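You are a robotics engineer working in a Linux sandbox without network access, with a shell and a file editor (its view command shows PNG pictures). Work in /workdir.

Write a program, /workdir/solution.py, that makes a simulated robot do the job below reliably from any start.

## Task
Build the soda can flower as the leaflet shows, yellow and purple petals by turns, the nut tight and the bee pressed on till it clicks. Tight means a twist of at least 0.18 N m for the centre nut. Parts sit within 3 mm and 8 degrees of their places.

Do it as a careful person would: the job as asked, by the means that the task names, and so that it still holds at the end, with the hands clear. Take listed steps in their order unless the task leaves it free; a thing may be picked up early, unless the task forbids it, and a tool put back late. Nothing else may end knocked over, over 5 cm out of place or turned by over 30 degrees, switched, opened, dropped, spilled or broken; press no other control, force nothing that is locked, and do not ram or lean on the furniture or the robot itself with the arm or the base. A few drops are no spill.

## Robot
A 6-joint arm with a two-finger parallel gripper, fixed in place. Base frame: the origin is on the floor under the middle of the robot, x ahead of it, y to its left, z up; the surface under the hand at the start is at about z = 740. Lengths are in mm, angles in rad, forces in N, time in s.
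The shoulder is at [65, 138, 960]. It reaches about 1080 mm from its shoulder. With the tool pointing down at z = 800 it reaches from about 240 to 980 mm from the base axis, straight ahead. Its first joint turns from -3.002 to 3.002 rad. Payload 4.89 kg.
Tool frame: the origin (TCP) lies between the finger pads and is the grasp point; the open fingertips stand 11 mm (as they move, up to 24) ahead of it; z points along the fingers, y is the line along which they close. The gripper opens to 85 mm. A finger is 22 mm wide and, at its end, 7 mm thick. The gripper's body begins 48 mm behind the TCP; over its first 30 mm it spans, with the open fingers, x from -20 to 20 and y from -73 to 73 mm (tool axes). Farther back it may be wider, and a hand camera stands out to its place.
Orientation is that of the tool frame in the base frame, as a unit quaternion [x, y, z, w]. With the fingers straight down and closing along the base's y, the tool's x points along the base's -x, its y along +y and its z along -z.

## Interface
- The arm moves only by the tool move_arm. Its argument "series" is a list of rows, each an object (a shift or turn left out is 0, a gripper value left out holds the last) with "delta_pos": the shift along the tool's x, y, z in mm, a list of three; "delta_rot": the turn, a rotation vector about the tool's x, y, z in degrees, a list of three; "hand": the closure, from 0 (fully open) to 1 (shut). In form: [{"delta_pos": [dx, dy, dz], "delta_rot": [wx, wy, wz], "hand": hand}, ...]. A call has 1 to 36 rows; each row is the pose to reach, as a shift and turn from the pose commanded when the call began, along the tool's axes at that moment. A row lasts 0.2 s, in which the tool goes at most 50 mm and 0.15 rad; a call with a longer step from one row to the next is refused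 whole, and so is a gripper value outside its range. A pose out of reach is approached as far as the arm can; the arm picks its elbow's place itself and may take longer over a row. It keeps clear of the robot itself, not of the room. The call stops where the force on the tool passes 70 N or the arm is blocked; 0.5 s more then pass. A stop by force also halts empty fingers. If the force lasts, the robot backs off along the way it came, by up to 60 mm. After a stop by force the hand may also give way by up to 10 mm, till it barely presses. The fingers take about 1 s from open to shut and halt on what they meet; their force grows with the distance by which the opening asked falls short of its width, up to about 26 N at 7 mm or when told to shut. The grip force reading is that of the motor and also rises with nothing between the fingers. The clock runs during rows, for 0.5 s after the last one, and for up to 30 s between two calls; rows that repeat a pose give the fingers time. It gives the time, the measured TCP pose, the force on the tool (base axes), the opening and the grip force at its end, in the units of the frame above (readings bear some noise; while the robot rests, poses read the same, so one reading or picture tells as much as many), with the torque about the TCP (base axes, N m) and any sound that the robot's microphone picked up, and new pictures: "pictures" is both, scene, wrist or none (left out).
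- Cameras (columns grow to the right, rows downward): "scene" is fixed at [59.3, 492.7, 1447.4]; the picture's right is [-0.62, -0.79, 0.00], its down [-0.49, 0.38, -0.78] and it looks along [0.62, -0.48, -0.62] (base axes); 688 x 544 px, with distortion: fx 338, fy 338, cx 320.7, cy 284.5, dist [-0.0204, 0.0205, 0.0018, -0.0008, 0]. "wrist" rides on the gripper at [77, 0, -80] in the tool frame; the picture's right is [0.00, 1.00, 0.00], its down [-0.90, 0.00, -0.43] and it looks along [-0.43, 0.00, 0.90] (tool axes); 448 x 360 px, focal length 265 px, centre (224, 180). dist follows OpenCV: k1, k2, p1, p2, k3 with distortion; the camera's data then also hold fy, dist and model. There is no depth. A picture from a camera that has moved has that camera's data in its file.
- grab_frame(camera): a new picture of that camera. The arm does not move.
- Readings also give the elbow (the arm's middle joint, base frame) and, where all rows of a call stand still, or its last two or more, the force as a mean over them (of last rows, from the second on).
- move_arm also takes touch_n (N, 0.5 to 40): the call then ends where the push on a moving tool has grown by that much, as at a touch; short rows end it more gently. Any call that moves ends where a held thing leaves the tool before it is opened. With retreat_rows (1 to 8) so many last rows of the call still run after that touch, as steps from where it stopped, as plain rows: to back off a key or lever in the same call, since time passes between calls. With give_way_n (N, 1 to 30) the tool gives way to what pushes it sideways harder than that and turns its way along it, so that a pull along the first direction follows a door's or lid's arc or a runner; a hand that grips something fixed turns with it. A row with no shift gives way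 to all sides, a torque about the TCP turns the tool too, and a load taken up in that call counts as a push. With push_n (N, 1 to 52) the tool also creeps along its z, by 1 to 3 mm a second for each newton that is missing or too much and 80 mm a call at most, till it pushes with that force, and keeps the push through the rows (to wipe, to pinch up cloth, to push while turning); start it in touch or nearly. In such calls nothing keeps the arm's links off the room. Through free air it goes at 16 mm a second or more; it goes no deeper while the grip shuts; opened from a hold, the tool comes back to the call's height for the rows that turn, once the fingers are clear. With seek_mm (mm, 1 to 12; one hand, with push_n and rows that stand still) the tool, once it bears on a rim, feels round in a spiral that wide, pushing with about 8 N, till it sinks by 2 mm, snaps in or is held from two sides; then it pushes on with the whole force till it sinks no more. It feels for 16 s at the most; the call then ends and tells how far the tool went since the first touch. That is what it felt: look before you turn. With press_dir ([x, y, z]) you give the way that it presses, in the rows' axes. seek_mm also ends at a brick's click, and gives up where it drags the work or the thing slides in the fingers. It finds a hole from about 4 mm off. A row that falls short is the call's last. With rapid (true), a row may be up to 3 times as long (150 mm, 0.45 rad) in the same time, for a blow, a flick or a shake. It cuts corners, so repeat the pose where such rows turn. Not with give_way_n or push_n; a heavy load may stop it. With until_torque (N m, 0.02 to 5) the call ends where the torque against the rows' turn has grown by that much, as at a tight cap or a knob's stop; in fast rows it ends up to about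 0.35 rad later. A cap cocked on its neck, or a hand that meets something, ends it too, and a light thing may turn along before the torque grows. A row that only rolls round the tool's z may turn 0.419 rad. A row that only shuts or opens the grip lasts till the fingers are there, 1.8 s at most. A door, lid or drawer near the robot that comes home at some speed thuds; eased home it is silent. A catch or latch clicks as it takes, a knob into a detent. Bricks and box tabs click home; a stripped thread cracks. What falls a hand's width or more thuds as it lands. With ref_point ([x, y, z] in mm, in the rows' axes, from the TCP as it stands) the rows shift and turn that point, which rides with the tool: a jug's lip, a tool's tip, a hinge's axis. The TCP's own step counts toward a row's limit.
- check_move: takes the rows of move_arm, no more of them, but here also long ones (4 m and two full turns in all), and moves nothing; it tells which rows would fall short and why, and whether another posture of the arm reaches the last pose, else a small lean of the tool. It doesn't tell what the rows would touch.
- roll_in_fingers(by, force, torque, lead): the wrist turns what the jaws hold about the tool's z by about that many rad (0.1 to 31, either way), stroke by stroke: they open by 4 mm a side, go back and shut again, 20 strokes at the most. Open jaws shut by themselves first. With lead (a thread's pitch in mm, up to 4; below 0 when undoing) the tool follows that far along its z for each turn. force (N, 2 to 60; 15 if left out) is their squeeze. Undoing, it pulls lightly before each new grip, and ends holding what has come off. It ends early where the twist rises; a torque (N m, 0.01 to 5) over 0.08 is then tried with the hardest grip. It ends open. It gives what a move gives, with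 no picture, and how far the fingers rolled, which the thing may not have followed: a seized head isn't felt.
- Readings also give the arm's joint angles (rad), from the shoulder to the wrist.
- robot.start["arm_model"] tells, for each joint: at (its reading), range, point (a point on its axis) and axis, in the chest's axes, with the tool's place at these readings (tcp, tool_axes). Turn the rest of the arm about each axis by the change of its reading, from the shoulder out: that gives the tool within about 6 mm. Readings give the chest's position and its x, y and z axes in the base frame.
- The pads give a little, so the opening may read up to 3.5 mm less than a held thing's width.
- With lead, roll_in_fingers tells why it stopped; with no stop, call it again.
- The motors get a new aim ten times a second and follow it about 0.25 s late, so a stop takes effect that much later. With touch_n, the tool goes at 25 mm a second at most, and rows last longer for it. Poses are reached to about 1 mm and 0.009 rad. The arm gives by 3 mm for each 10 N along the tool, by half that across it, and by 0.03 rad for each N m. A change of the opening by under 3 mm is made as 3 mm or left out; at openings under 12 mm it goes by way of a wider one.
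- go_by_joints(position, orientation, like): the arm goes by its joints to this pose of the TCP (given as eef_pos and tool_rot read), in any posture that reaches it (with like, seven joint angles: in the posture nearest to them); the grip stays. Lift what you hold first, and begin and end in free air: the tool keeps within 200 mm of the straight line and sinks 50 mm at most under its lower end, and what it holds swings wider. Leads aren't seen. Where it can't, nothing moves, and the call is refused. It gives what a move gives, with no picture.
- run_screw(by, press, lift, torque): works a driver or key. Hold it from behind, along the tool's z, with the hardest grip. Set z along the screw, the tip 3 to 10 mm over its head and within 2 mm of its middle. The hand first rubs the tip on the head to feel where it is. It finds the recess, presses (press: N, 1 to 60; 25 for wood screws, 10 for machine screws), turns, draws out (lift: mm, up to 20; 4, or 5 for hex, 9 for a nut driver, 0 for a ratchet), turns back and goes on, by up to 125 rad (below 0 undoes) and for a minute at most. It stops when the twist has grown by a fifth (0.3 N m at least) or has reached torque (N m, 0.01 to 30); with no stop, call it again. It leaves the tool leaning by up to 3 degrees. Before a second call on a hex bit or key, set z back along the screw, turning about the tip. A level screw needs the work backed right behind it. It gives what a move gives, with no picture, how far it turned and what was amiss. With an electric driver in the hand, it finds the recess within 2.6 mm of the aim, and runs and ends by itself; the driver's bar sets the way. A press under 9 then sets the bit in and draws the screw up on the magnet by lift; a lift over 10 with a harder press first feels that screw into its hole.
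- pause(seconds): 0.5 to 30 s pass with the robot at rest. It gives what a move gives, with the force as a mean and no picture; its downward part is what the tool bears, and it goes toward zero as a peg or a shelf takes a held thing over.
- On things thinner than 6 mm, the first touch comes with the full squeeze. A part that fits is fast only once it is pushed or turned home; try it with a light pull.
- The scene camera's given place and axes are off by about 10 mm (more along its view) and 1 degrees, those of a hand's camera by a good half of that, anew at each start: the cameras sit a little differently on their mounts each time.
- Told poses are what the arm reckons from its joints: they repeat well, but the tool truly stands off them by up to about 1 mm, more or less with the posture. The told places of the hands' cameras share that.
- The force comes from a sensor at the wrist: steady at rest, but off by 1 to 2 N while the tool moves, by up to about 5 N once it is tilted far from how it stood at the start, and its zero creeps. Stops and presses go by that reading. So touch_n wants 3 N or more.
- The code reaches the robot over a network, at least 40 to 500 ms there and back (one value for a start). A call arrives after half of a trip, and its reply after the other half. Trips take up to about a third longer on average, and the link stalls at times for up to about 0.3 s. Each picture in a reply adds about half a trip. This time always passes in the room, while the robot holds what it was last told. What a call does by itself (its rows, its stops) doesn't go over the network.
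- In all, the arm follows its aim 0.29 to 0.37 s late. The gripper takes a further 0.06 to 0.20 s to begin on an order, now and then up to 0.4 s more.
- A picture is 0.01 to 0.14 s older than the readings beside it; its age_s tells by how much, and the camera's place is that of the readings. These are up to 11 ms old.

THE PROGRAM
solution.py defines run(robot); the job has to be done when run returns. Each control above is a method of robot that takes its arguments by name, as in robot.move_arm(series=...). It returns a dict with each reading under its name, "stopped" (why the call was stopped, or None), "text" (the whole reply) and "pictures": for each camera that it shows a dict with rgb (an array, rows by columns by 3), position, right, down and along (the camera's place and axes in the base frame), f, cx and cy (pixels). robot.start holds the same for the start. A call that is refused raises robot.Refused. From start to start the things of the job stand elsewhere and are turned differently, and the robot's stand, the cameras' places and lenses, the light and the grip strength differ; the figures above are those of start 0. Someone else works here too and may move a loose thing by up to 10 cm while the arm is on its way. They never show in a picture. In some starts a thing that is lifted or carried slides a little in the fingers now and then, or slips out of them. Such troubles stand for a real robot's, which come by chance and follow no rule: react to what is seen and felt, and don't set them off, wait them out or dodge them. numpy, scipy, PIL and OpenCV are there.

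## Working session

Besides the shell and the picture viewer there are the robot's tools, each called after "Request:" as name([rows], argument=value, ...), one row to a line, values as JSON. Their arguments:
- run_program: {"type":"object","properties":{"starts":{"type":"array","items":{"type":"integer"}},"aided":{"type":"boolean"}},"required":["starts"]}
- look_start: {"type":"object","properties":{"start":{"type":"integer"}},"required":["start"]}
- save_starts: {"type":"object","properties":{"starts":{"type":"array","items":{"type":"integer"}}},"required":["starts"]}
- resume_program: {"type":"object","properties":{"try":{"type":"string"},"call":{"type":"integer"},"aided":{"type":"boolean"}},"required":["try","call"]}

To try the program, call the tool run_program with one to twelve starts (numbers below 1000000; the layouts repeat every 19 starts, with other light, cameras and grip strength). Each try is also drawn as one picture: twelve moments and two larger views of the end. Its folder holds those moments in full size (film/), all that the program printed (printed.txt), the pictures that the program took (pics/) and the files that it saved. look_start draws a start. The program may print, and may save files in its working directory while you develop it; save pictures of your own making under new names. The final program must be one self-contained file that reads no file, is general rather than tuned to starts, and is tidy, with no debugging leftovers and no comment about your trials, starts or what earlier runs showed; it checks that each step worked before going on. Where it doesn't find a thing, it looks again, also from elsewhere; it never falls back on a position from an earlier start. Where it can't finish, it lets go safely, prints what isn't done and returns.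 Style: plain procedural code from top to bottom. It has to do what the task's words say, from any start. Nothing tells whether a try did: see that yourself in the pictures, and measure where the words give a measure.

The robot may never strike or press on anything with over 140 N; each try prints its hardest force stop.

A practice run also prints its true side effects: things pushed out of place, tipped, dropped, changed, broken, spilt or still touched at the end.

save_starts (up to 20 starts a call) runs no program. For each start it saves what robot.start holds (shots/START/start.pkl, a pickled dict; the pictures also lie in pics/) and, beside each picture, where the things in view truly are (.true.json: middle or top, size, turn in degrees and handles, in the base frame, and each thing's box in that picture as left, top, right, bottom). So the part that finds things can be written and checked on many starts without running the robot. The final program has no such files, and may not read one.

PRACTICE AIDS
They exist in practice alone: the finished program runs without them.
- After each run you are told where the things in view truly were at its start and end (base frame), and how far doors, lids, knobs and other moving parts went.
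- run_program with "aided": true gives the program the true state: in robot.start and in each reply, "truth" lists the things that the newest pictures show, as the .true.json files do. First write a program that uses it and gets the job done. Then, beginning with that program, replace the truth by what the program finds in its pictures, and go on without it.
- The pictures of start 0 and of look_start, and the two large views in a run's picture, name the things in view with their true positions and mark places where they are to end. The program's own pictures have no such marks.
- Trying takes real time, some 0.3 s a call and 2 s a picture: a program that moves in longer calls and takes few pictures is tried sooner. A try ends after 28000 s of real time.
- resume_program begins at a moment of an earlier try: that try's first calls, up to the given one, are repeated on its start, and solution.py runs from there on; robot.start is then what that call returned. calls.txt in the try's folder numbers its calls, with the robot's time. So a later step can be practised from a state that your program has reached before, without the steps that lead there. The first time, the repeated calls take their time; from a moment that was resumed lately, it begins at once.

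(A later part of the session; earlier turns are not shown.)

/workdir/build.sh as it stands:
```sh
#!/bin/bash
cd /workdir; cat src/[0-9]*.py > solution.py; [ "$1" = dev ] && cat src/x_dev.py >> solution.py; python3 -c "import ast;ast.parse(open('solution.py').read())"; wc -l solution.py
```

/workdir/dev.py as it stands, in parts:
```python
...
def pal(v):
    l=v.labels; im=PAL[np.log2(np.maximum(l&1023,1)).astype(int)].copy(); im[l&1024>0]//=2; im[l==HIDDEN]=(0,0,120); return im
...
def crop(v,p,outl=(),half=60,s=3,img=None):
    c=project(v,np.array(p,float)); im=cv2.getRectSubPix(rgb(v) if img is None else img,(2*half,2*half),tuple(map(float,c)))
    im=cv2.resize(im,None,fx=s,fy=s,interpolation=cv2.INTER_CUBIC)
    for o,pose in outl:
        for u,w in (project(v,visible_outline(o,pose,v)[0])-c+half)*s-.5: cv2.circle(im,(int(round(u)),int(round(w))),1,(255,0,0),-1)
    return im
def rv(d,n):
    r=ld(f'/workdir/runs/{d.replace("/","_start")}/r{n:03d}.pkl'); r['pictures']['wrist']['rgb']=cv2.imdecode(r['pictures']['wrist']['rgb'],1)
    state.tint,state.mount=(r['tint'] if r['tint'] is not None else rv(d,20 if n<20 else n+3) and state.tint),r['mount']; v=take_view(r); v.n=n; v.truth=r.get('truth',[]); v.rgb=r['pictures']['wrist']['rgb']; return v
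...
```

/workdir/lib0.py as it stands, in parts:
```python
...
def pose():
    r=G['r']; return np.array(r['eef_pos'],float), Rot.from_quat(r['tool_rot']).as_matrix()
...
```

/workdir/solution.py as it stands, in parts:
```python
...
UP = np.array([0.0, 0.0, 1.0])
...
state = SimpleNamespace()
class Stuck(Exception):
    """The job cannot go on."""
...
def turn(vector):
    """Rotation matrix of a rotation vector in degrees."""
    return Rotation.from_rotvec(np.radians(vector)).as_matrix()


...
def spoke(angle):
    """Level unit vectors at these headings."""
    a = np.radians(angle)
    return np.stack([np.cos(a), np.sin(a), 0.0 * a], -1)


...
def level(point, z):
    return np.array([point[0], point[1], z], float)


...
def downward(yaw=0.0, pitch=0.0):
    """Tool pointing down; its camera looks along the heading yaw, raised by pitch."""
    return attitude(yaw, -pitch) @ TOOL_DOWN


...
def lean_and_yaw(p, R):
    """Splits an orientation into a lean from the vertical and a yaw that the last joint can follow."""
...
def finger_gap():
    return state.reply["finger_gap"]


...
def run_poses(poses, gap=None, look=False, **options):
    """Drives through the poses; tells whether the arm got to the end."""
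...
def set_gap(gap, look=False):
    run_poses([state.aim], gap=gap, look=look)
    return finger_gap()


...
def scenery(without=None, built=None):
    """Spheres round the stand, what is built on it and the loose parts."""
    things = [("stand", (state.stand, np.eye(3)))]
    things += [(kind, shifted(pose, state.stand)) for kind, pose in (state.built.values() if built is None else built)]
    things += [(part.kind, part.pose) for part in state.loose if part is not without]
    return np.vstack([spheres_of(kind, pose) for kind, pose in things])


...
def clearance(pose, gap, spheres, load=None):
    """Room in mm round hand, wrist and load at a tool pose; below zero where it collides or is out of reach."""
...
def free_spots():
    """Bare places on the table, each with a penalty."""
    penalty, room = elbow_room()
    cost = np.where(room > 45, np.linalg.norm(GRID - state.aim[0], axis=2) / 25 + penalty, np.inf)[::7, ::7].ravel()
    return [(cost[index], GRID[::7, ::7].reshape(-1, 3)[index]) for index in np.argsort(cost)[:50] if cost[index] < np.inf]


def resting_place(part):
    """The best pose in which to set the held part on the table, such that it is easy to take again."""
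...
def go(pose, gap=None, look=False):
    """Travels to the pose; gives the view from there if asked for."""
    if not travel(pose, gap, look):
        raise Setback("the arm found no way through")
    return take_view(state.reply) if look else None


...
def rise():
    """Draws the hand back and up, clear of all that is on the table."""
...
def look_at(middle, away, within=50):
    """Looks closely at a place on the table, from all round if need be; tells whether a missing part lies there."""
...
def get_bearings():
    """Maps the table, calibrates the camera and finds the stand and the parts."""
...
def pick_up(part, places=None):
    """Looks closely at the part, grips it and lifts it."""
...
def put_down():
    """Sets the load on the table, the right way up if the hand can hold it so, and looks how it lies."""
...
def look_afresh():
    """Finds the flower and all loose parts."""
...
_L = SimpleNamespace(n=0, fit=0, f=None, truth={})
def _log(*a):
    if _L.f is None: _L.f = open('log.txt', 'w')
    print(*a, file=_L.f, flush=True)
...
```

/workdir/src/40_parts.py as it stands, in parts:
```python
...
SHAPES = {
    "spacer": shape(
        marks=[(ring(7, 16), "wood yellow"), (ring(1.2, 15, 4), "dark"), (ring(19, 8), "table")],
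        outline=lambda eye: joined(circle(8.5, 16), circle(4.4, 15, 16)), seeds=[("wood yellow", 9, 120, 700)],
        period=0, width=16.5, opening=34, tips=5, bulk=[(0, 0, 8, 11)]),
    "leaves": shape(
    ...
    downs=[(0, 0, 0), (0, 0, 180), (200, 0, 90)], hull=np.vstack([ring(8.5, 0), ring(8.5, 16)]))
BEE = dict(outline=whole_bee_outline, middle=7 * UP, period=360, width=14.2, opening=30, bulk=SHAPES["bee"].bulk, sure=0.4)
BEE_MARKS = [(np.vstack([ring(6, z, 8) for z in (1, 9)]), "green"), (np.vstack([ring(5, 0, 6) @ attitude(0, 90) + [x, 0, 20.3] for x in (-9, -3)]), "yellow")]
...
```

View /workdir/v/a.png

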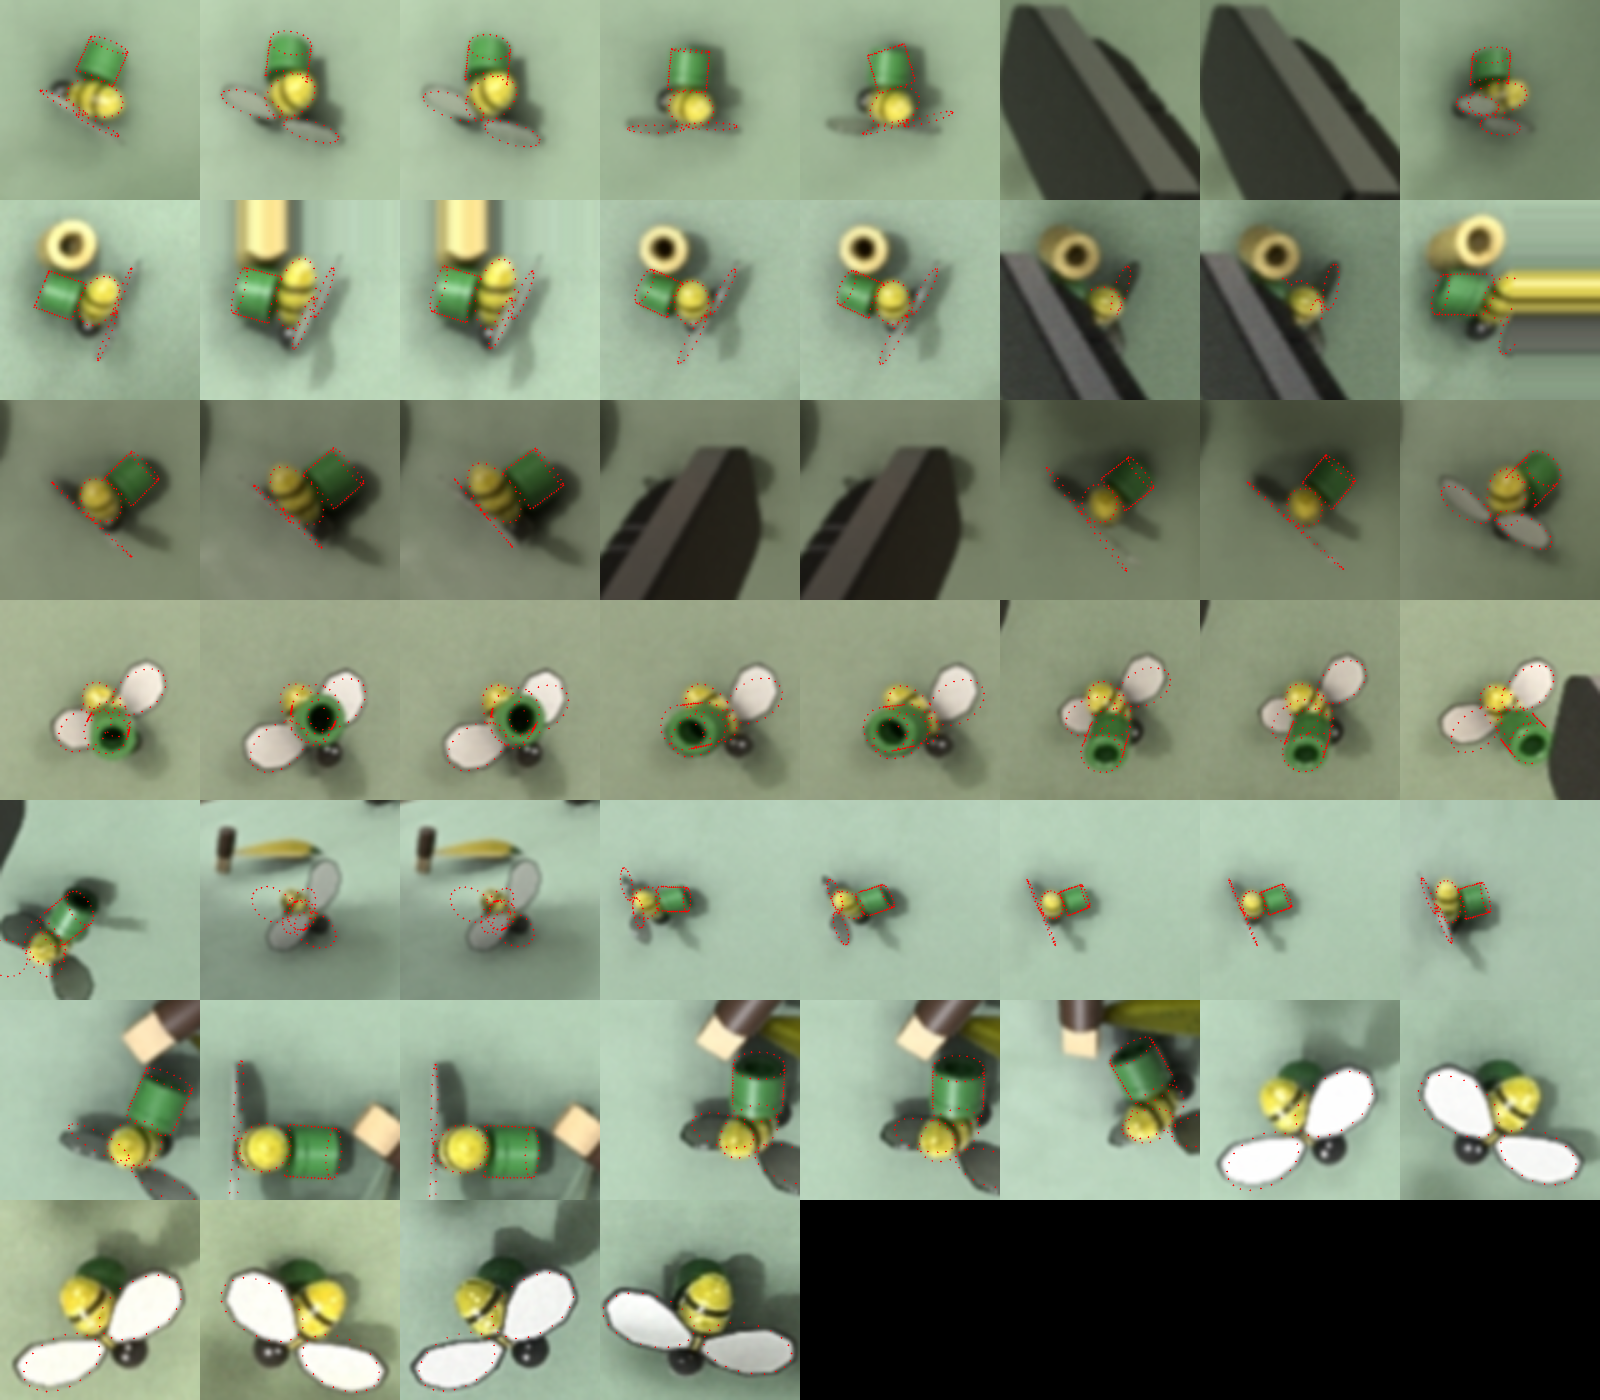

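```bash
cd /workdir && sed -i 's/bulk=SHAPES\["bee"\].bulk, sure=0.4)/bulk=SHAPES["bee"].bulk, sure=0.33)/' src/40_parts.py && cat > src/x_exp14.py <<'E'

def build():
    get_bearings()
    rng = np.random.default_rng(int(state.stand[0] * 10))
    S = SHAPES['bee on its side']; S.width = 16.3
    variants = [(-3.5, 21, -5.5, 30), (-3.5, 21, -5.5, 56), (-6, 21, -5.5, 56), (-1.5, 21, -7.5, 56), (-3.5, 21, -3, 56), (-9, 21, -5.5, 56)]
    k = int(rng.integers(6)); last = None
    for cycle in range(16):
        try:
            bees = [p for p in state.loose if 'bee' in p.kind]
            if not bees:
                if not (look_at(level(last, 750), 0, 90) or look_at(level(last, 750), 90, 150)): look_afresh()
                continue
            part = bees[0]; last = part.pose[0]
            if part.kind == 'bee':
                pick_up(part)
                last = spot = free_spots()[0][1]
                h = rng.uniform(50, 90); way = spoke(rng.uniform(0, 360))
                R = turn(45 * spoke(rng.uniform(0, 360))) @ downward(lean_and_yaw(*state.aim)[1])
                if clearance((spot + h * UP, R), 85, scenery()) < 5: R = downward(lean_and_yaw(*state.aim)[1], 35)
                go((spot + h * UP, R))
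                state.load = None
                set_gap(85)
                look_at(spot + 10 * UP, 0, 90)
                _log('RESULT dropped', [p.kind for p in state.loose if 'bee' in p.kind])
            else:
                k += 1
                edge, lean, S.tips, S.opening = variants[k % len(variants)]; S.turns = [(UP, edge)]; S.leans = (lean,)
                pick_up(part); gap = finger_gap(); run_poses([state.aim], look=True); n = _L.n
                last = resting_place(part)[0]
                put_down()
                _log('RESULT', part.kind, variants[k % len(variants)], gap, n, [p.kind for p in state.loose if 'bee' in p.kind])
        except (Setback, Stuck) as e:
            _log('RESULT FAILED', e); state.load = None; set_gap(85); rise(); state.loose = [p for p in state.loose if 'bee' not in p.kind]
    raise Stuck('experiment')
E
./build.sh dev && cat src/x_exp14.py >> solution.py
```

```text
2180 solution.py
```

Request:
run_program(starts=[0,8])

```text
start 0: the program ran to its end; ended at 435 s after 158 calls; force stops 0; side effects: none; picture: runs/072_start0/film.png
truly, at the start (base frame, mm): stem stand middle [643.0, -8.0, 837.0], turned 180.0 degrees; bamboo spacer middle [499.0, -87.0, 748.0], turned 174.0 degrees; collar with leaves middle [671.0, -193.0, 747.0], turned 175.0 degrees; bamboo spacer middle [621.0, -293.0, 748.0], turned -22.0 degrees; collar with leaves middle [786.0, -262.0, 747.0], turned -2.0 degrees; bamboo spacer middle [648.0, -128.0, 748.0], turned -71.0 degrees; five-pointed calyx middle [726.0, -428.0, 748.0], turned -70.0 degrees; slotted hub middle [498.0, -240.0, 753.0], turned -83.0 degrees; can bottom dome middle [488.0, -353.0, 748.0], turned 68.0 degrees; yellow petal middle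 [484.0, 287.0, 761.0], turned 16.0 degrees; yellow petal middle [495.0, 246.0, 761.0], turned 16.0 degrees; yellow petal middle [506.0, 206.0, 761.0], turned 16.0 degrees; yellow petal middle [518.0, 165.0, 761.0], turned 16.0 degrees; yellow petal middle [529.0, 125.0, 761.0], turned 16.0 degrees; purple petal middle [862.0, 261.0, 743.0], turned -27.0 degrees; purple petal middle [679.0, 247.0, 761.0], turned 0.0 degrees
truly, at the end (base frame, mm): stem stand middle [643.0, -8.0, 837.0], turned 180.0 degrees; bamboo spacer middle [499.0, -87.0, 748.0], turned 174.0 degrees; collar with leaves middle [671.0, -193.0, 747.0], turned 175.0 degrees; bamboo spacer middle [621.0, -293.0, 748.0], turned -22.0 degrees; collar with leaves middle [786.0, -262.0, 747.0], turned -2.0 degrees; bamboo spacer middle [648.0, -128.0, 748.0], turned -71.0 degrees; five-pointed calyx middle [726.0, -428.0, 748.0], turned -70.0 degrees; slotted hub middle [498.0, -240.0, 753.0], turned -83.0 degrees; can bottom dome middle [488.0, -353.0, 748.0], turned 68.0 degrees; yellow petal middle [484.0, 287.0, 761.0], turned 16.0 degrees; yellow petal middle [495.0, 246.0, 761.0], turned 16.0 degrees; yellow petal middle [506.0, 206.0, 761.0], turned 16.0 degrees; yellow petal middle [518.0, 165.0, 761.0], turned 16.0 degrees; yellow petal middle [529.0, 125.0, 761.0], turned 16.0 degrees; purple petal middle [862.0, 261.0, 743.0], turned -27.0 degrees; purple petal middle [679.0, 247.0, 761.0], turned 0.0 degrees
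Stopped because experiment
Not done: spacer, leaves, spacer, leaves, spacer, calyx, hub, yellow, yellow, yellow, yellow, yellow, purple, purple, purple, purple, purple, dome, nut, bee
calls 158 time 435.1

start 8: the program ran to its end; ended at 2209 s after 649 calls; force stops 0; side effects: none; picture: runs/072_start8/film.png
truly, at the start (base frame, mm): stem stand middle [657.0, -150.0, 837.0], turned 91.0 degrees; bamboo spacer middle [450.0, -165.0, 748.0], turned 148.0 degrees; collar with leaves middle [792.0, -527.0, 747.0], turned -162.0 degrees; bamboo spacer middle [500.0, -326.0, 748.0], turned -83.0 degrees; collar with leaves middle [839.0, -411.0, 747.0], turned 0.0 degrees; bamboo spacer middle [377.0, -300.0, 748.0], turned 44.0 degrees; five-pointed calyx middle [563.0, -500.0, 748.0], turned -82.0 degrees; slotted hub middle [597.0, -332.0, 753.0], turned -100.0 degrees; can bottom dome middle [408.0, -79.0, 748.0], turned 156.0 degrees; yellow petal middle [376.0, 196.0, 743.0], turned 142.0 degrees; yellow petal middle [554.0, 197.0, 761.0], turned 0.0 degrees; yellow petal middle [457.0, 203.0, 743.0], turned 91.0 degrees; yellow petal middle [554.0, 113.0, 761.0], turned 0.0 degrees; yellow petal middle [447.0, 35.0, 743.0], turned -62.0 degrees; purple petal middle [663.0, 230.0, 761.0], turned 0.0 degrees; purple petal middle [663.0, 188.0, 761.0], turned 0.0 degrees
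truly, at the end (base frame, mm): stem stand middle [657.0, -150.0, 837.0], turned 91.0 degrees; bamboo spacer middle [450.0, -165.0, 748.0], turned 148.0 degrees; collar with leaves middle [792.0, -527.0, 747.0], turned -162.0 degrees; bamboo spacer middle [500.0, -326.0, 748.0], turned -83.0 degrees; collar with leaves middle [839.0, -411.0, 747.0], turned 0.0 degrees; bamboo spacer middle [377.0, -300.0, 748.0], turned 44.0 degrees; five-pointed calyx middle [564.0, -501.0, 748.0], turned -78.0 degrees; slotted hub middle [597.0, -332.0, 753.0], turned -100.0 degrees; can bottom dome middle [408.0, -79.0, 748.0], turned 156.0 degrees; yellow petal middle [376.0, 196.0, 743.0], turned 142.0 degrees; yellow petal middle [554.0, 197.0, 761.0], turned 0.0 degrees; yellow petal middle [457.0, 203.0, 743.0], turned 91.0 degrees; yellow petal middle [554.0, 113.0, 761.0], turned 0.0 degrees; yellow petal middle [447.0, 35.0, 743.0], turned -62.0 degrees; purple petal middle [663.0, 230.0, 761.0], turned 0.0 degrees; purple petal middle [663.0, 188.0, 761.0], turned 0.0 degrees
Stopped because experiment
Not done: spacer, leaves, spacer, leaves, spacer, calyx, hub, yellow, yellow, yellow, yellow, yellow, purple, purple, purple, purple, purple, dome, nut, bee
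calls 649 time 2208.4
```

```bash
cd /workdir; grep -h "RESULT\|Trace\|Error" runs/072_start*/log.txt
```

```text
RESULT dropped ['bee on its side']
RESULT FAILED the bee on its side is not where it was
RESULT FAILED a part is not where it was left
RESULT FAILED the bee on its side is not where it was
RESULT bee on its side (-6, 21, -5.5, 56) 15.1 80 ['bee']
RESULT dropped ['overturned bee']
RESULT overturned bee (-1.5, 21, -7.5, 56) 14.4 108 ['bee on its side']
RESULT FAILED the bee on its side is not where it was
RESULT FAILED the bee on its side is not where it was
RESULT bee on its side (-3.5, 21, -5.5, 30) 15.1 138 ['bee']
RESULT dropped ['overturned bee']
RESULT dropped []
RESULT FAILED the bee on its side cannot be gripped where it lies
```

```bash
cd /workdir && grep -v "^   fit" runs/072_start0/log.txt | sed -n '28,175p' | cut -c1-170; grep -v "^   fit" runs/072_start8/log.txt | sed -n '28,90p' | cut -c1-170
```

```text
 pick bee (492.6 37.0 740.1)(-5.2 0.0 0.0)
    #21 54s move  (492.2 36.6 833.4) (-5 -0 0) F (0.2 -0.5 -0.1) g 66.5 PIC 
  recheck 0.84 
    #22 55s move  (491.5 37.3 833.4) (-7 -0 0) F (0.1 -0.3 0.0) g 66.5  
    #23 56s move  (491.6 37.1 795.6) (-6 -0 0) F (0.0 0.0 0.5) g 66.5 PIC 
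  recheck 0.75 
    #24 58s move T (490.8 36.7 773.3) (-6 0 -0) F (0.0 0.1 0.1) g 66.5  
    #25 60s move  (491.1 37.2 773.2) (-6 0 -0) F (-0.1 0.0 0.0) g 47.5  
    #26 62s move  (490.9 37.0 789.5) (-6 0 -0) F (0.1 0.1 -0.4) g 47.5  
    #27 64s move  (490.8 37.1 819.5) (-6 0 -0) F (0.0 -0.1 -0.6) g 47.5  
    #28 69s move  (390.8 -440.0 808.2) (-10 10 -44) F (0.1 0.4 2.0) g 47.5  
    #29 70s move  (390.9 -439.9 808.1) (-10 10 -44) F (0.3 0.3 2.1) g 85.2  
    #30 78s move  (396.6 -446.3 831.2) (140 -6 -0) F (0.2 -0.5 -0.4) g 85.2 PIC 
    #31 82s move  (397.5 -434.3 831.8) (-140 -6 0) F (-0.6 -0.7 0.0) g 85.2 PIC 
  look_at (390.0 -440.0 750.0) bee on its side(405.1 -442.5 745.8)(6.0 47.9 63.4)0.36
RESULT dropped ['bee on its side']
 pick bee on its side (405.1 -442.5 745.8)(6.0 47.9 63.4)
    #32 85s move  (426.6 -454.7 818.6) (160 -18 0) F (-0.3 -0.6 0.0) g 85.2 PIC 
    #33 90s move  (408.3 -449.0 828.0) (-64 3 0) F (0.0 -0.2 -0.3) g 60.4 PIC 
  measure bee on its side 0.18 (405.1 -442.4 746.3)(10.1 48.8 63.7)
  measure bee on its side 0.21 (406.4 -443.5 747.4)(5.6 47.5 62.9)
RESULT FAILED the bee on its side is not where it was
    #34 92s move  (408.3 -449.0 828.0) (-64 4 0) F (-0.1 0.0 -0.1) g 85.2  
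    #35 94s move  (408.8 -450.7 858.4) (-64 4 0) F (-0.3 -0.1 -0.7) g 85.2  
    #36 96s move  (409.2 -450.4 1060.2) (-64 0 -0) F (-0.1 -0.2 -0.8) g 85.2  
    #37 101s move  (412.4 -447.9 831.7) (140 -6 -0) F (-0.3 -0.7 -0.2) g 85.2 PIC 
    #38 105s move  (412.4 -436.7 832.2) (-140 -6 0) F (0.1 -0.8 0.1) g 85.2 PIC 
    #39 108s move  (400.9 -434.7 831.9) (-60 -6 -0) F (-0.4 0.0 -0.2) g 85.2 PIC 
    #40 113s move  (397.8 -448.5 831.5) (40 -6 0) F (-0.4 0.3 -0.6) g 85.2 PIC 
  look_at (405.1 -442.5 750.0) bee on its side(405.6 -443.0 747.2)(8.8 49.4 62.9)0.44
 pick bee on its side (405.6 -443.0 747.2)(8.8 49.4 62.9)
    #41 121s move  (426.9 -455.2 820.8) (160 -18 -0) F (-0.1 -0.4 0.2) g 85.2 PIC 
    #42 126s move  (411.3 -454.1 831.3) (-60 4 0) F (0.0 -0.1 -0.3) g 60.4 PIC 
  measure bee on its side 0.23 (405.7 -442.9 747.2)(7.6 49.2 62.1)
  measure bee on its side 0.31 (405.3 -443.0 747.1)(9.6 49.5 60.0)
  recheck 0.31 
    #43 132s move  (410.6 -451.7 831.5) (123 -2 0) F (-0.1 -0.3 -0.7) g 30.4  
    #44 134s move  (409.7 -449.7 794.1) (123 -2 0) F (0.2 0.5 0.1) g 30.4 PIC 
  measure bee on its side 0.20 (405.5 -443.1 746.6)(6.8 49.9 59.0)
  measure bee on its side 0.20 (405.6 -443.0 746.8)(6.3 50.1 59.2)
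  recheck 0.20 
    #45 136s move T (409.7 -449.9 771.5) (121 -2 1) F (0.4 -0.1 0.4) g 30.4  
    #46 138s move  (409.7 -449.7 771.6) (121 -2 1) F (0.1 0.4 0.8) g 14.8  
    #47 139s move  (409.5 -449.8 787.6) (121 -2 1) F (0.0 -0.1 -0.8) g 14.8  
    #48 141s move  (409.8 -449.7 817.5) (121 -2 1) F (0.1 0.0 -0.6) g 14.8  
    #49 142s move  (409.9 -449.7 817.4) (121 -2 1) F (0.1 -0.1 -1.0) g 14.8 PIC 
  resting (432.0 -482.0 744.4)(-120.0 0.0 0.0)
 put_down
  resting (432.0 -482.0 744.4)(-120.0 0.0 0.0)
    #50 151s move  (444.7 -469.3 803.1) (-37 39 -47) F (-0.1 -0.6 2.7) g 15.1  
    #51 153s move  (451.6 -473.7 799.7) (23 69 -0) F (0.0 -0.2 3.4) g 15.1  
    #52 154s move  (451.4 -473.6 773.9) (23 69 -0) F (0.4 -0.9 3.8) g 15.1  
    #53 156s move T (451.3 -473.5 761.1) (23 69 -0) F (0.0 -0.5 3.7) g 15.1  stopped in row 5: the force on the tool changed by as much as was asked; the commanded pose n
 let_go
    #54 158s move  (451.4 -473.5 760.9) (23 69 -0) F (0.2 -0.8 3.3) g 30.0  
    #55 160s move  (485.5 -459.0 774.7) (23 69 0) F (-0.2 -0.6 3.2) g 30.0 PIC 
    #56 165s move  (430.3 -474.1 831.6) (-80 -6 -0) F (0.7 0.4 -0.5) g 85.2 PIC 
    #57 168s move  (423.6 -479.3 831.8) (-20 -6 0) F (0.4 0.9 -0.2) g 85.2 PIC 
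    #58 172s move  (430.4 -491.0 831.6) (80 -6 0) F (0.3 0.2 -0.4) g 85.2 PIC 
    #59 181s move  (441.0 -482.3 832.4) (-180 -6 -0) F (0.2 -0.6 -0.3) g 85.2 PIC 
  look_at (432.0 -482.0 750.0) False
RESULT FAILED a part is not where it was left
    #60 182s move  (440.9 -482.4 832.5) (-180 -6 -0) F (0.1 -0.7 0.3) g 85.2  
    #61 183s move  (443.7 -481.9 862.1) (-180 -6 -0) F (0.3 0.0 -0.6) g 85.2  
    #62 185s move  (443.7 -482.3 1059.9) (-180 0 -0) F (0.0 -0.1 -0.5) g 85.2  
    #63 188s move  (459.2 -504.5 874.6) (140 -6 -0) F (0.0 -0.3 0.1) g 85.2 PIC 
    #64 191s move  (438.5 -476.2 832.3) (-140 -6 0) F (0.6 -0.1 -0.1) g 85.2 PIC 
  look_at (432.0 -482.0 750.0) bee on its side(467.7 -483.8 747.2)(-135.7 50.2 68.3)0.58
 pick bee on its side (467.7 -483.8 747.2)(-135.7 50.2 68.3)
    #65 197s move  (442.7 -480.3 819.5) (-0 -18 -0) F (-0.1 0.9 0.0) g 85.2 PIC 
    #66 199s move  (452.8 -475.4 830.8) (-28 -7 0) F (0.1 0.3 -0.6) g 60.4 PIC 
  measure bee on its side 0.12 (469.1 -484.6 745.6)(-140.3 49.5 67.1)
  measure bee on its side 0.12 (467.4 -485.4 747.6)(59.3 50.3 -66.2)
RESULT FAILED the bee on its side is not where it was
    #67 201s move  (452.7 -475.5 830.9) (-28 -7 0) F (0.4 0.0 -0.6) g 85.2  
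    #68 202s move  (449.0 -473.5 860.8) (-28 -7 0) F (0.1 -0.1 -0.8) g 85.2  
    #69 204s move  (449.2 -473.7 1060.1) (-28 0 0) F (0.1 -0.4 -0.5) g 85.2  
    #70 212s move  (476.2 -487.4 831.6) (160 -6 -0) F (0.4 -0.5 0.4) g 85.2 PIC 
    #71 217s move  (474.4 -478.1 831.9) (-140 -6 0) F (0.4 -0.5 0.6) g 85.2 PIC 
  look_at (467.7 -483.8 750.0) bee on its side(466.8 -483.7 746.8)(-140.0 48.8 66.8)0.53
 pick bee on its side (466.8 -483.7 746.8)(-140.0 48.8 66.8)
    #72 222s move  (442.2 -480.5 819.8) (-0 -18 -0) F (-0.5 0.3 0.0) g 85.2 PIC 
    #73 224s move  (455.1 -476.7 829.7) (-32 -6 0) F (-0.1 -0.2 -0.5) g 60.4 PIC 
  measure bee on its side 0.17 (468.6 -484.4 746.1)(-140.2 48.8 65.6)
  measure bee on its side 0.17 (468.6 -484.5 746.3)(-139.6 48.8 65.9)
  recheck 0.17 
    #74 226s move  (458.3 -478.1 829.8) (-31 -5 0) F (0.1 -0.1 -0.3) g 56.4  
    #75 227s move  (460.6 -480.3 791.8) (-31 -5 -0) F (-0.3 0.1 0.2) g 56.4 PIC 
  measure bee on its side 0.19 (468.2 -484.5 745.9)(-142.0 48.8 63.5)
  measure bee on its side 0.20 (468.1 -484.8 746.0)(-141.7 48.6 63.6)
  recheck 0.20 
    #76 230s move T (463.0 -481.9 770.0) (-31 -4 0) F (0.0 0.0 0.0) g 56.4  
    #77 232s move  (463.0 -481.9 770.2) (-31 -4 0) F (0.6 -0.4 0.7) g 15.1  
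    #78 234s move  (462.9 -481.7 785.5) (-31 -4 0) F (-0.1 0.2 -0.7) g 15.1  
    #79 235s move  (462.7 -481.4 815.4) (-31 -4 0) F (-0.2 -0.3 -0.5) g 15.1  
    #80 236s move  (462.8 -481.5 815.4) (-31 -4 0) F (-0.4 -0.2 -0.5) g 15.1 PIC 
  resting (432.0 -482.0 747.2)(-120.0 0.0 0.0)
 put_down
  resting (432.0 -482.0 747.2)(-120.0 0.0 0.0)
    #81 241s move  (452.1 -474.3 799.5) (21 69 -0) F (0.3 -0.5 3.6) g 15.1  
    #82 242s move  (452.1 -474.2 773.9) (22 69 -0) F (0.3 -1.0 3.7) g 15.1  
    #83 244s move T (452.1 -474.4 759.8) (22 69 -0) F (0.3 -0.9 3.9) g 15.1  
 let_go
    #84 246s move  (452.1 -474.4 759.7) (22 69 -0) F (0.0 -1.0 3.5) g 56.4  
    #85 248s move  (486.6 -460.5 774.5) (22 69 -0) F (0.1 -0.6 3.1) g 56.4 PIC 
    #86 254s move  (430.7 -473.2 832.5) (-80 -6 -0) F (0.0 -0.3 -0.1) g 85.2 PIC 
    #87 256s move  (423.6 -479.2 832.2) (-20 -6 -0) F (0.2 0.6 -0.3) g 85.2 PIC 
  look_at (432.0 -482.0 750.0) bee(439.1 -485.4 739.9)(-158.3 0.0 0.0)0.72
RESULT bee on its side (-6, 21, -5.5, 56) 15.1 80 ['bee']
 pick bee (439.1 -485.4 739.9)(-158.3 0.0 0.0)
    #88 259s move  (439.1 -484.8 832.8) (22 0 -0) F (-0.2 0.1 0.0) g 66.5 PIC 
  recheck 0.74 
    #89 261s move  (439.7 -485.7 832.9) (24 0 -0) F (-0.1 0.2 -0.5) g 66.5  
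    #90 262s move  (439.6 -486.3 795.5) (24 0 -0) F (-0.1 0.0 0.3) g 66.5 PIC 
  recheck 0.69 
    #91 264s move T (439.6 -486.4 773.6) (24 0 -0) F (0.0 0.2 -0.1) g 66.5  
    #92 266s move  (439.6 -486.3 773.7) (24 0 -0) F (0.1 0.0 0.3) g 47.2  
    #93 268s move  (439.8 -486.2 788.9) (24 0 -0) F (0.5 0.1 -0.8) g 47.2  
    #94 269s move  (439.8 -486.4 818.9) (24 0 -0) F (0.0 -0.2 -0.2) g 47.2  
    #95 272s move  (432.1 -482.6 825.2) (15 -29 37) F (-0.9 0.9 -1.1) g 47.2  
    #96 273s move  (432.1 -482.6 825.2) (15 -29 36) F (-0.7 1.0 -1.3) g 85.2  
    #97 281s move  (453.4 -500.7 1010.1) (-174 0 -11) F (-0.1 -0.1 -0.5) g 84.8  
    #98 285s move  (459.5 -504.7 874.3) (140 -6 -0) F (0.2 -0.3 -0.1) g 84.8 PIC 
    #99 288s move  (438.9 -476.4 831.4) (-140 -6 -0) F (0.4 -0.2 0.2) g 84.8 PIC 
  look_at (432.0 -482.0 750.0) overturned bee(394.8 -439.2 767.4)(-99.4 0.0 -180.0)0.42
RESULT dropped ['overturned bee']
 pick overturned bee (394.8 -439.2 767.4)(-99.4 0.0 -180.0)
    #100 294s move  (377.4 -446.1 831.0) (20 -18 0) F (-0.2 0.4 -0.3) g 84.8 PIC 
    #101 299s move  (366.1 -390.9 824.0) (-59 -45 -0) F (-0.4 1.3 1.7) g 30.4 PIC 
  measure overturned bee 0.41 (394.6 -439.0 767.4)(-100.7 0.0 -180.0)
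  measure overturned bee 0.42 (394.7 -439.1 767.3)(-101.7 0.0 -180.0)
  recheck 0.42 
    #102 300s move  (368.2 -389.7 824.0) (-62 -45 -0) F (-0.3 1.2 1.7) g 30.4  
    #103 302s move  (380.7 -413.2 796.8) (-62 -45 -0) F (-0.6 1.7 2.1) g 30.4 PIC 
  measure overturned bee 0.46 (394.7 -439.0 767.4)(-101.3 0.0 -180.0)
  measure overturned bee 0.47 (395.1 -439.7 767.4)(-106.1 0.0 -180.0)
  recheck 0.47 
    #104 304s move T (389.2 -426.9 781.1) (-66 -45 0) F (-0.7 1.2 2.1) g 30.4  
    #105 305s move  (389.2 -426.9 781.1) (-66 -45 0) F (-1.0 1.3 2.2) g 14.4  
    #106 307s move  (389.2 -427.0 797.5) (-66 -45 -0) F (-0.5 1.0 1.3) g 14.4  
    #107 308s move  (389.3 -427.0 826.5) (-66 -45 -0) F (-0.4 1.4 1.1) g 14.4  
    #108 309s move  (389.3 -427.1 826.4) (-66 -45 0) F (-0.2 1.2 1.1) g 14.4 PIC 
  resting (389.2 -457.7 752.9)(160.0 48.6 66.6)
 put_down
  resting (389.2 -457.7 752.9)(160.0 48.6 66.6)
    #109 314s move  (388.6 -474.6 803.7) (-90 60 2) F (-1.1 1.2 -0.5) g 14.4  
    #110 315s move  (388.5 -474.3 776.8) (-90 60 2) F (-1.1 1.0 0.0) g 14.4  
    #111 317s move T (388.4 -474.9 763.0) (-90 60 2) F (-1.0 1.1 -0.1) g 14.4  
 pick bee (669.2 -467.9 740.0)(-64.7 0.0 0.0)
    #21 58s move  (669.5 -467.8 833.0) (-65 0 -0) F (-0.2 0.7 0.0) g 66.4 PIC 
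  recheck 0.74 
    #22 59s move  (668.8 -467.2 833.1) (-66 0 -0) F (-0.1 0.3 0.0) g 66.4  
    #23 61s move  (669.4 -466.2 795.5) (-66 -0 0) F (-0.3 0.1 -0.3) g 66.4 PIC 
  recheck 0.81 
    #24 63s move T (668.6 -467.0 772.7) (-65 -0 0) F (-0.5 0.1 0.1) g 66.4  
    #25 65s move  (668.7 -467.0 773.1) (-65 -0 0) F (-0.4 0.1 0.5) g 47.5  
    #26 67s move  (668.6 -467.2 789.6) (-65 -0 0) F (0.1 0.0 -1.0) g 47.5  
    #27 68s move  (668.5 -466.9 819.3) (-65 -0 0) F (0.0 -0.4 -0.7) g 47.5  
    #28 70s move  (431.9 -440.5 813.8) (-59 19 42) F (-1.1 0.0 -0.2) g 47.5  
    #29 72s move  (432.1 -440.7 813.9) (-58 19 42) F (-1.1 -0.2 0.2) g 85.1  
    #30 79s move  (439.1 -445.8 832.2) (140 -6 0) F (0.0 0.3 -0.2) g 85.1 PIC 
    #31 82s move  (438.8 -434.1 832.1) (-140 -6 0) F (0.4 -0.2 -0.5) g 85.1 PIC 
    #32 86s move  (428.0 -432.5 832.9) (-60 -6 -0) F (0.3 0.1 -0.1) g 85.1 PIC 
    #33 90s move  (425.2 -446.1 831.9) (40 -6 -0) F (-0.1 0.2 -0.7) g 85.1 PIC 
  look_at (432.0 -440.0 750.0) False
RESULT dropped []
    #34 99s move  (438.6 -445.8 831.9) (140 -6 0) F (0.2 -0.2 0.0) g 85.1 PIC 
    #35 103s move  (439.4 -434.5 831.6) (-140 -6 0) F (0.3 -0.6 0.2) g 85.1 PIC 
    #36 106s move  (427.5 -432.3 831.5) (-60 -6 0) F (0.2 0.2 -0.1) g 85.1 PIC 
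    #37 111s move  (425.6 -445.4 832.0) (40 -6 -0) F (-0.4 0.5 0.0) g 85.1 PIC 
  look_at (432.0 -440.0 750.0) False
    #38 117s move  (436.5 -431.8 832.7) (-120 -6 0) F (-0.4 0.0 0.1) g 85.1 PIC 
    #39 120s move  (427.6 -432.6 832.4) (-60 -6 0) F (0.3 0.1 -0.1) g 85.1 PIC 
  look_at (432.0 -440.0 750.0) bee on its side(539.3 -461.2 746.5)(-92.1 47.2 67.4)0.37
 pick bee on its side (539.3 -461.2 746.5)(-92.1 47.2 67.4)
RESULT FAILED the bee on its side cannot be gripped where it lies
    #40 121s move  (427.6 -432.5 832.3) (-60 -6 0) F (0.1 0.3 0.1) g 85.1  
    #41 122s move  (425.5 -429.6 861.8) (-60 -6 0) F (0.0 0.7 -0.3) g 85.1  
    #42 125s move  (425.6 -428.8 1060.3) (-60 -0 -0) F (0.0 0.4 -0.2) g 85.1  
    #43 130s move  (546.2 -465.9 831.7) (140 -6 0) F (0.3 0.2 0.2) g 85.1 PIC 
    #44 134s move  (545.7 -455.5 831.9) (-140 -6 0) F (0.2 0.1 -0.1) g 85.1 PIC 
    #45 138s move  (534.9 -453.1 832.0) (-60 -6 0) F (0.5 -0.2 -0.5) g 85.1 PIC 
    #46 142s move  (532.6 -467.0 831.5) (40 -6 0) F (-0.3 0.5 0.0) g 85.1 PIC 
  look_at (539.3 -461.2 750.0) False
    #47 148s move  (543.8 -453.3 832.0) (-120 -6 -0) F (0.0 0.5 -1.0) g 85.1 PIC 
    #48 151s move  (534.7 -453.3 832.5) (-60 -6 0) F (0.0 0.4 -0.4) g 85.1 PIC 
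    #49 155s move  (532.1 -467.4 832.0) (40 -6 0) F (0.4 0.9 -0.4) g 85.1 PIC 
    #50 164s move  (546.3 -467.2 831.9) (140 -6 0) F (-0.1 0.6 0.4) g 85.1 PIC 
  look_at (539.3 -461.2 750.0) False
 look_afresh
    #51 165s move  (548.6 -469.1 861.7) (140 -6 0) F (-0.4 0.5 -0.3) g 85.1  
    #52 167s move  (548.8 -469.1 1060.6) (140 0 0) F (-0.2 0.2 -0.8) g 85.1  
    #53 174s move  (468.1 280.1 1036.8) (0 12 0) F (0.1 -0.1 0.3) g 85.1 PIC 
    #54 177s move  (468.3 80.0 1036.1) (0 12 0) F (-0.4 0.4 -0.2) g 85.1 PIC 
    #55 179s move  (468.6 -120.3 1036.0) (0 12 0) F (0.1 0.4 -0.2) g 85.1 PIC 
    #56 181s move  (468.9 -320.6 1036.1) (0 12 0) F (0.6 0.8 -0.2) g 85.1 PIC 
    #57 183s move  (468.8 -519.7 1035.6) (0 12 0) F (0.1 0.7 -0.2) g 85.1 PIC 
    #58 185s move  (628.7 -519.7 1035.2) (-0 12 -0) F (-0.1 1.1 -0.6) g 85.1 PIC 
    #59 187s move  (628.4 -319.7 1035.6) (-0 12 -0) F (-0.5 0.6 0.0) g 85.1 PIC 
    #60 190s move  (628.2 -119.8 1035.8) (-0 12 -0) F (0.3 0.4 -0.3) g 85.1 PIC 
    #61 192s move  (628.2 80.4 1036.4) (-0 12 -0) F (0.4 -0.2 0.0) g 85.1 PIC 
    #62 194s move  (628.0 279.9 1036.5) (-0 12 -0) F (0.2 -0.2 0.1) g 85.1 PIC 
    #63 196s move  (771.4 280.5 1054.6) (-0 -3 0) F (-0.3 0.5 -0.2) g 85.1 PIC 
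    #64 198s move  (781.2 79.5 1054.2) (-0 -3 0) F (-0.3 0.7 -0.4) g 85.1 PIC 
    #65 200s move  (781.5 -120.3 1054.0) (0 -3 -0) F (-0.1 0.8 0.0) g 85.1 PIC 
    #66 202s move  (770.9 -320.1 1053.5) (0 -3 -0) F (-0.3 0.4 0.1) g 85.1 PIC 
    #67 205s move  (746.9 -519.7 1061.6) (0 -8 0) F (-0.4 0.8 -0.2) g 85.1 PIC 
 find_flower
    #68 208s move  (633.2 -110.3 991.2) (-60 -6 -0) F (0.0 0.1 -0.5) g 85.1 PIC 
    #69 213s move  (620.6 -179.3 991.3) (40 -6 0) F (-0.1 0.8 -0.3) g 85.1 PIC 
  track True (655.9 -150.4 740.0) 
```

```bash
cd /workdir && grep "look_at\|RESULT\|measure" runs/072_start0/log.txt | tail -22 | cut -c1-150; grep -c look_at runs/072_start8/log.txt; cat > t137.py <<'E'
from dev import *
sets=[('072/0',(405,-443,750),[30,31,32,33]),('072/0',(405,-443,750),[41,42,44,49]),('072/0',(467,-484,750),[56,57,58,59]),('072/0',(467,-484,750),[65,66,75,80]),('072/8',(539,-461,750),[38,39,43,44]),('072/8',(539,-461,750),[45,46,47,48])]
rows=[]
for run,c,ns in sets:
    V=[rv(run,n) for n in ns][:4]
    ims=[cv2.resize(crop(v,c if v.n not in (49,80) else v.p+v.R[:,2]*20,half=50,s=3,img=im),(200,200),interpolation=0) for v in V for im in (None,pal(v))]
    rows.append(np.hstack(ims))
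cv2.imwrite('v/a.png',np.vstack(rows)[:,:,::-1])
E
python3 t137.py
```

```text
  measure overturned bee 0.41 (394.6 -439.0 767.4)(-100.7 0.0 -180.0)
  measure overturned bee 0.42 (394.7 -439.1 767.3)(-101.7 0.0 -180.0)
  measure overturned bee 0.46 (394.7 -439.0 767.4)(-101.3 0.0 -180.0)
  measure overturned bee 0.47 (395.1 -439.7 767.4)(-106.1 0.0 -180.0)
  look_at (389.4 -450.9 750.0) bee on its side(388.9 -457.9 746.2)(-21.1 48.5 -65.4)0.35
RESULT overturned bee (-1.5, 21, -7.5, 56) 14.4 108 ['bee on its side']
  measure bee on its side 0.18 (390.6 -457.8 747.2)(-13.9 47.8 -63.4)
  measure bee on its side 0.18 (387.2 -459.2 746.6)(-29.9 47.6 -66.2)
RESULT FAILED the bee on its side is not where it was
  look_at (388.9 -457.9 750.0) bee on its side(391.9 -458.4 746.8)(158.7 50.7 67.7)0.42
  measure bee on its side 0.17 (391.7 -457.6 747.5)(149.8 50.0 61.9)
  measure bee on its side 0.22 (391.6 -458.2 747.0)(149.5 49.8 62.0)
RESULT FAILED the bee on its side is not where it was
  look_at (391.9 -458.4 750.0) bee on its side(392.0 -457.9 747.4)(151.4 48.8 61.5)0.49
  measure bee on its side 0.29 (391.7 -457.4 747.4)(147.4 49.7 59.5)
  measure bee on its side 0.29 (391.7 -457.5 747.4)(147.6 49.6 59.7)
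  measure bee on its side 0.23 (391.8 -457.4 747.4)(148.0 50.5 59.1)
  measure bee on its side 0.26 (391.8 -457.6 747.2)(145.4 50.6 58.2)
  look_at (432.0 -482.0 750.0) bee(446.5 -488.1 740.0)(-136.2 0.0 0.0)0.74
RESULT bee on its side (-3.5, 21, -5.5, 30) 15.1 138 ['bee']
  look_at (432.0 -482.0 750.0) overturned bee(473.9 -556.8 767.3)(174.8 0.0 180.0)0.53
RESULT dropped ['overturned bee']
31
```

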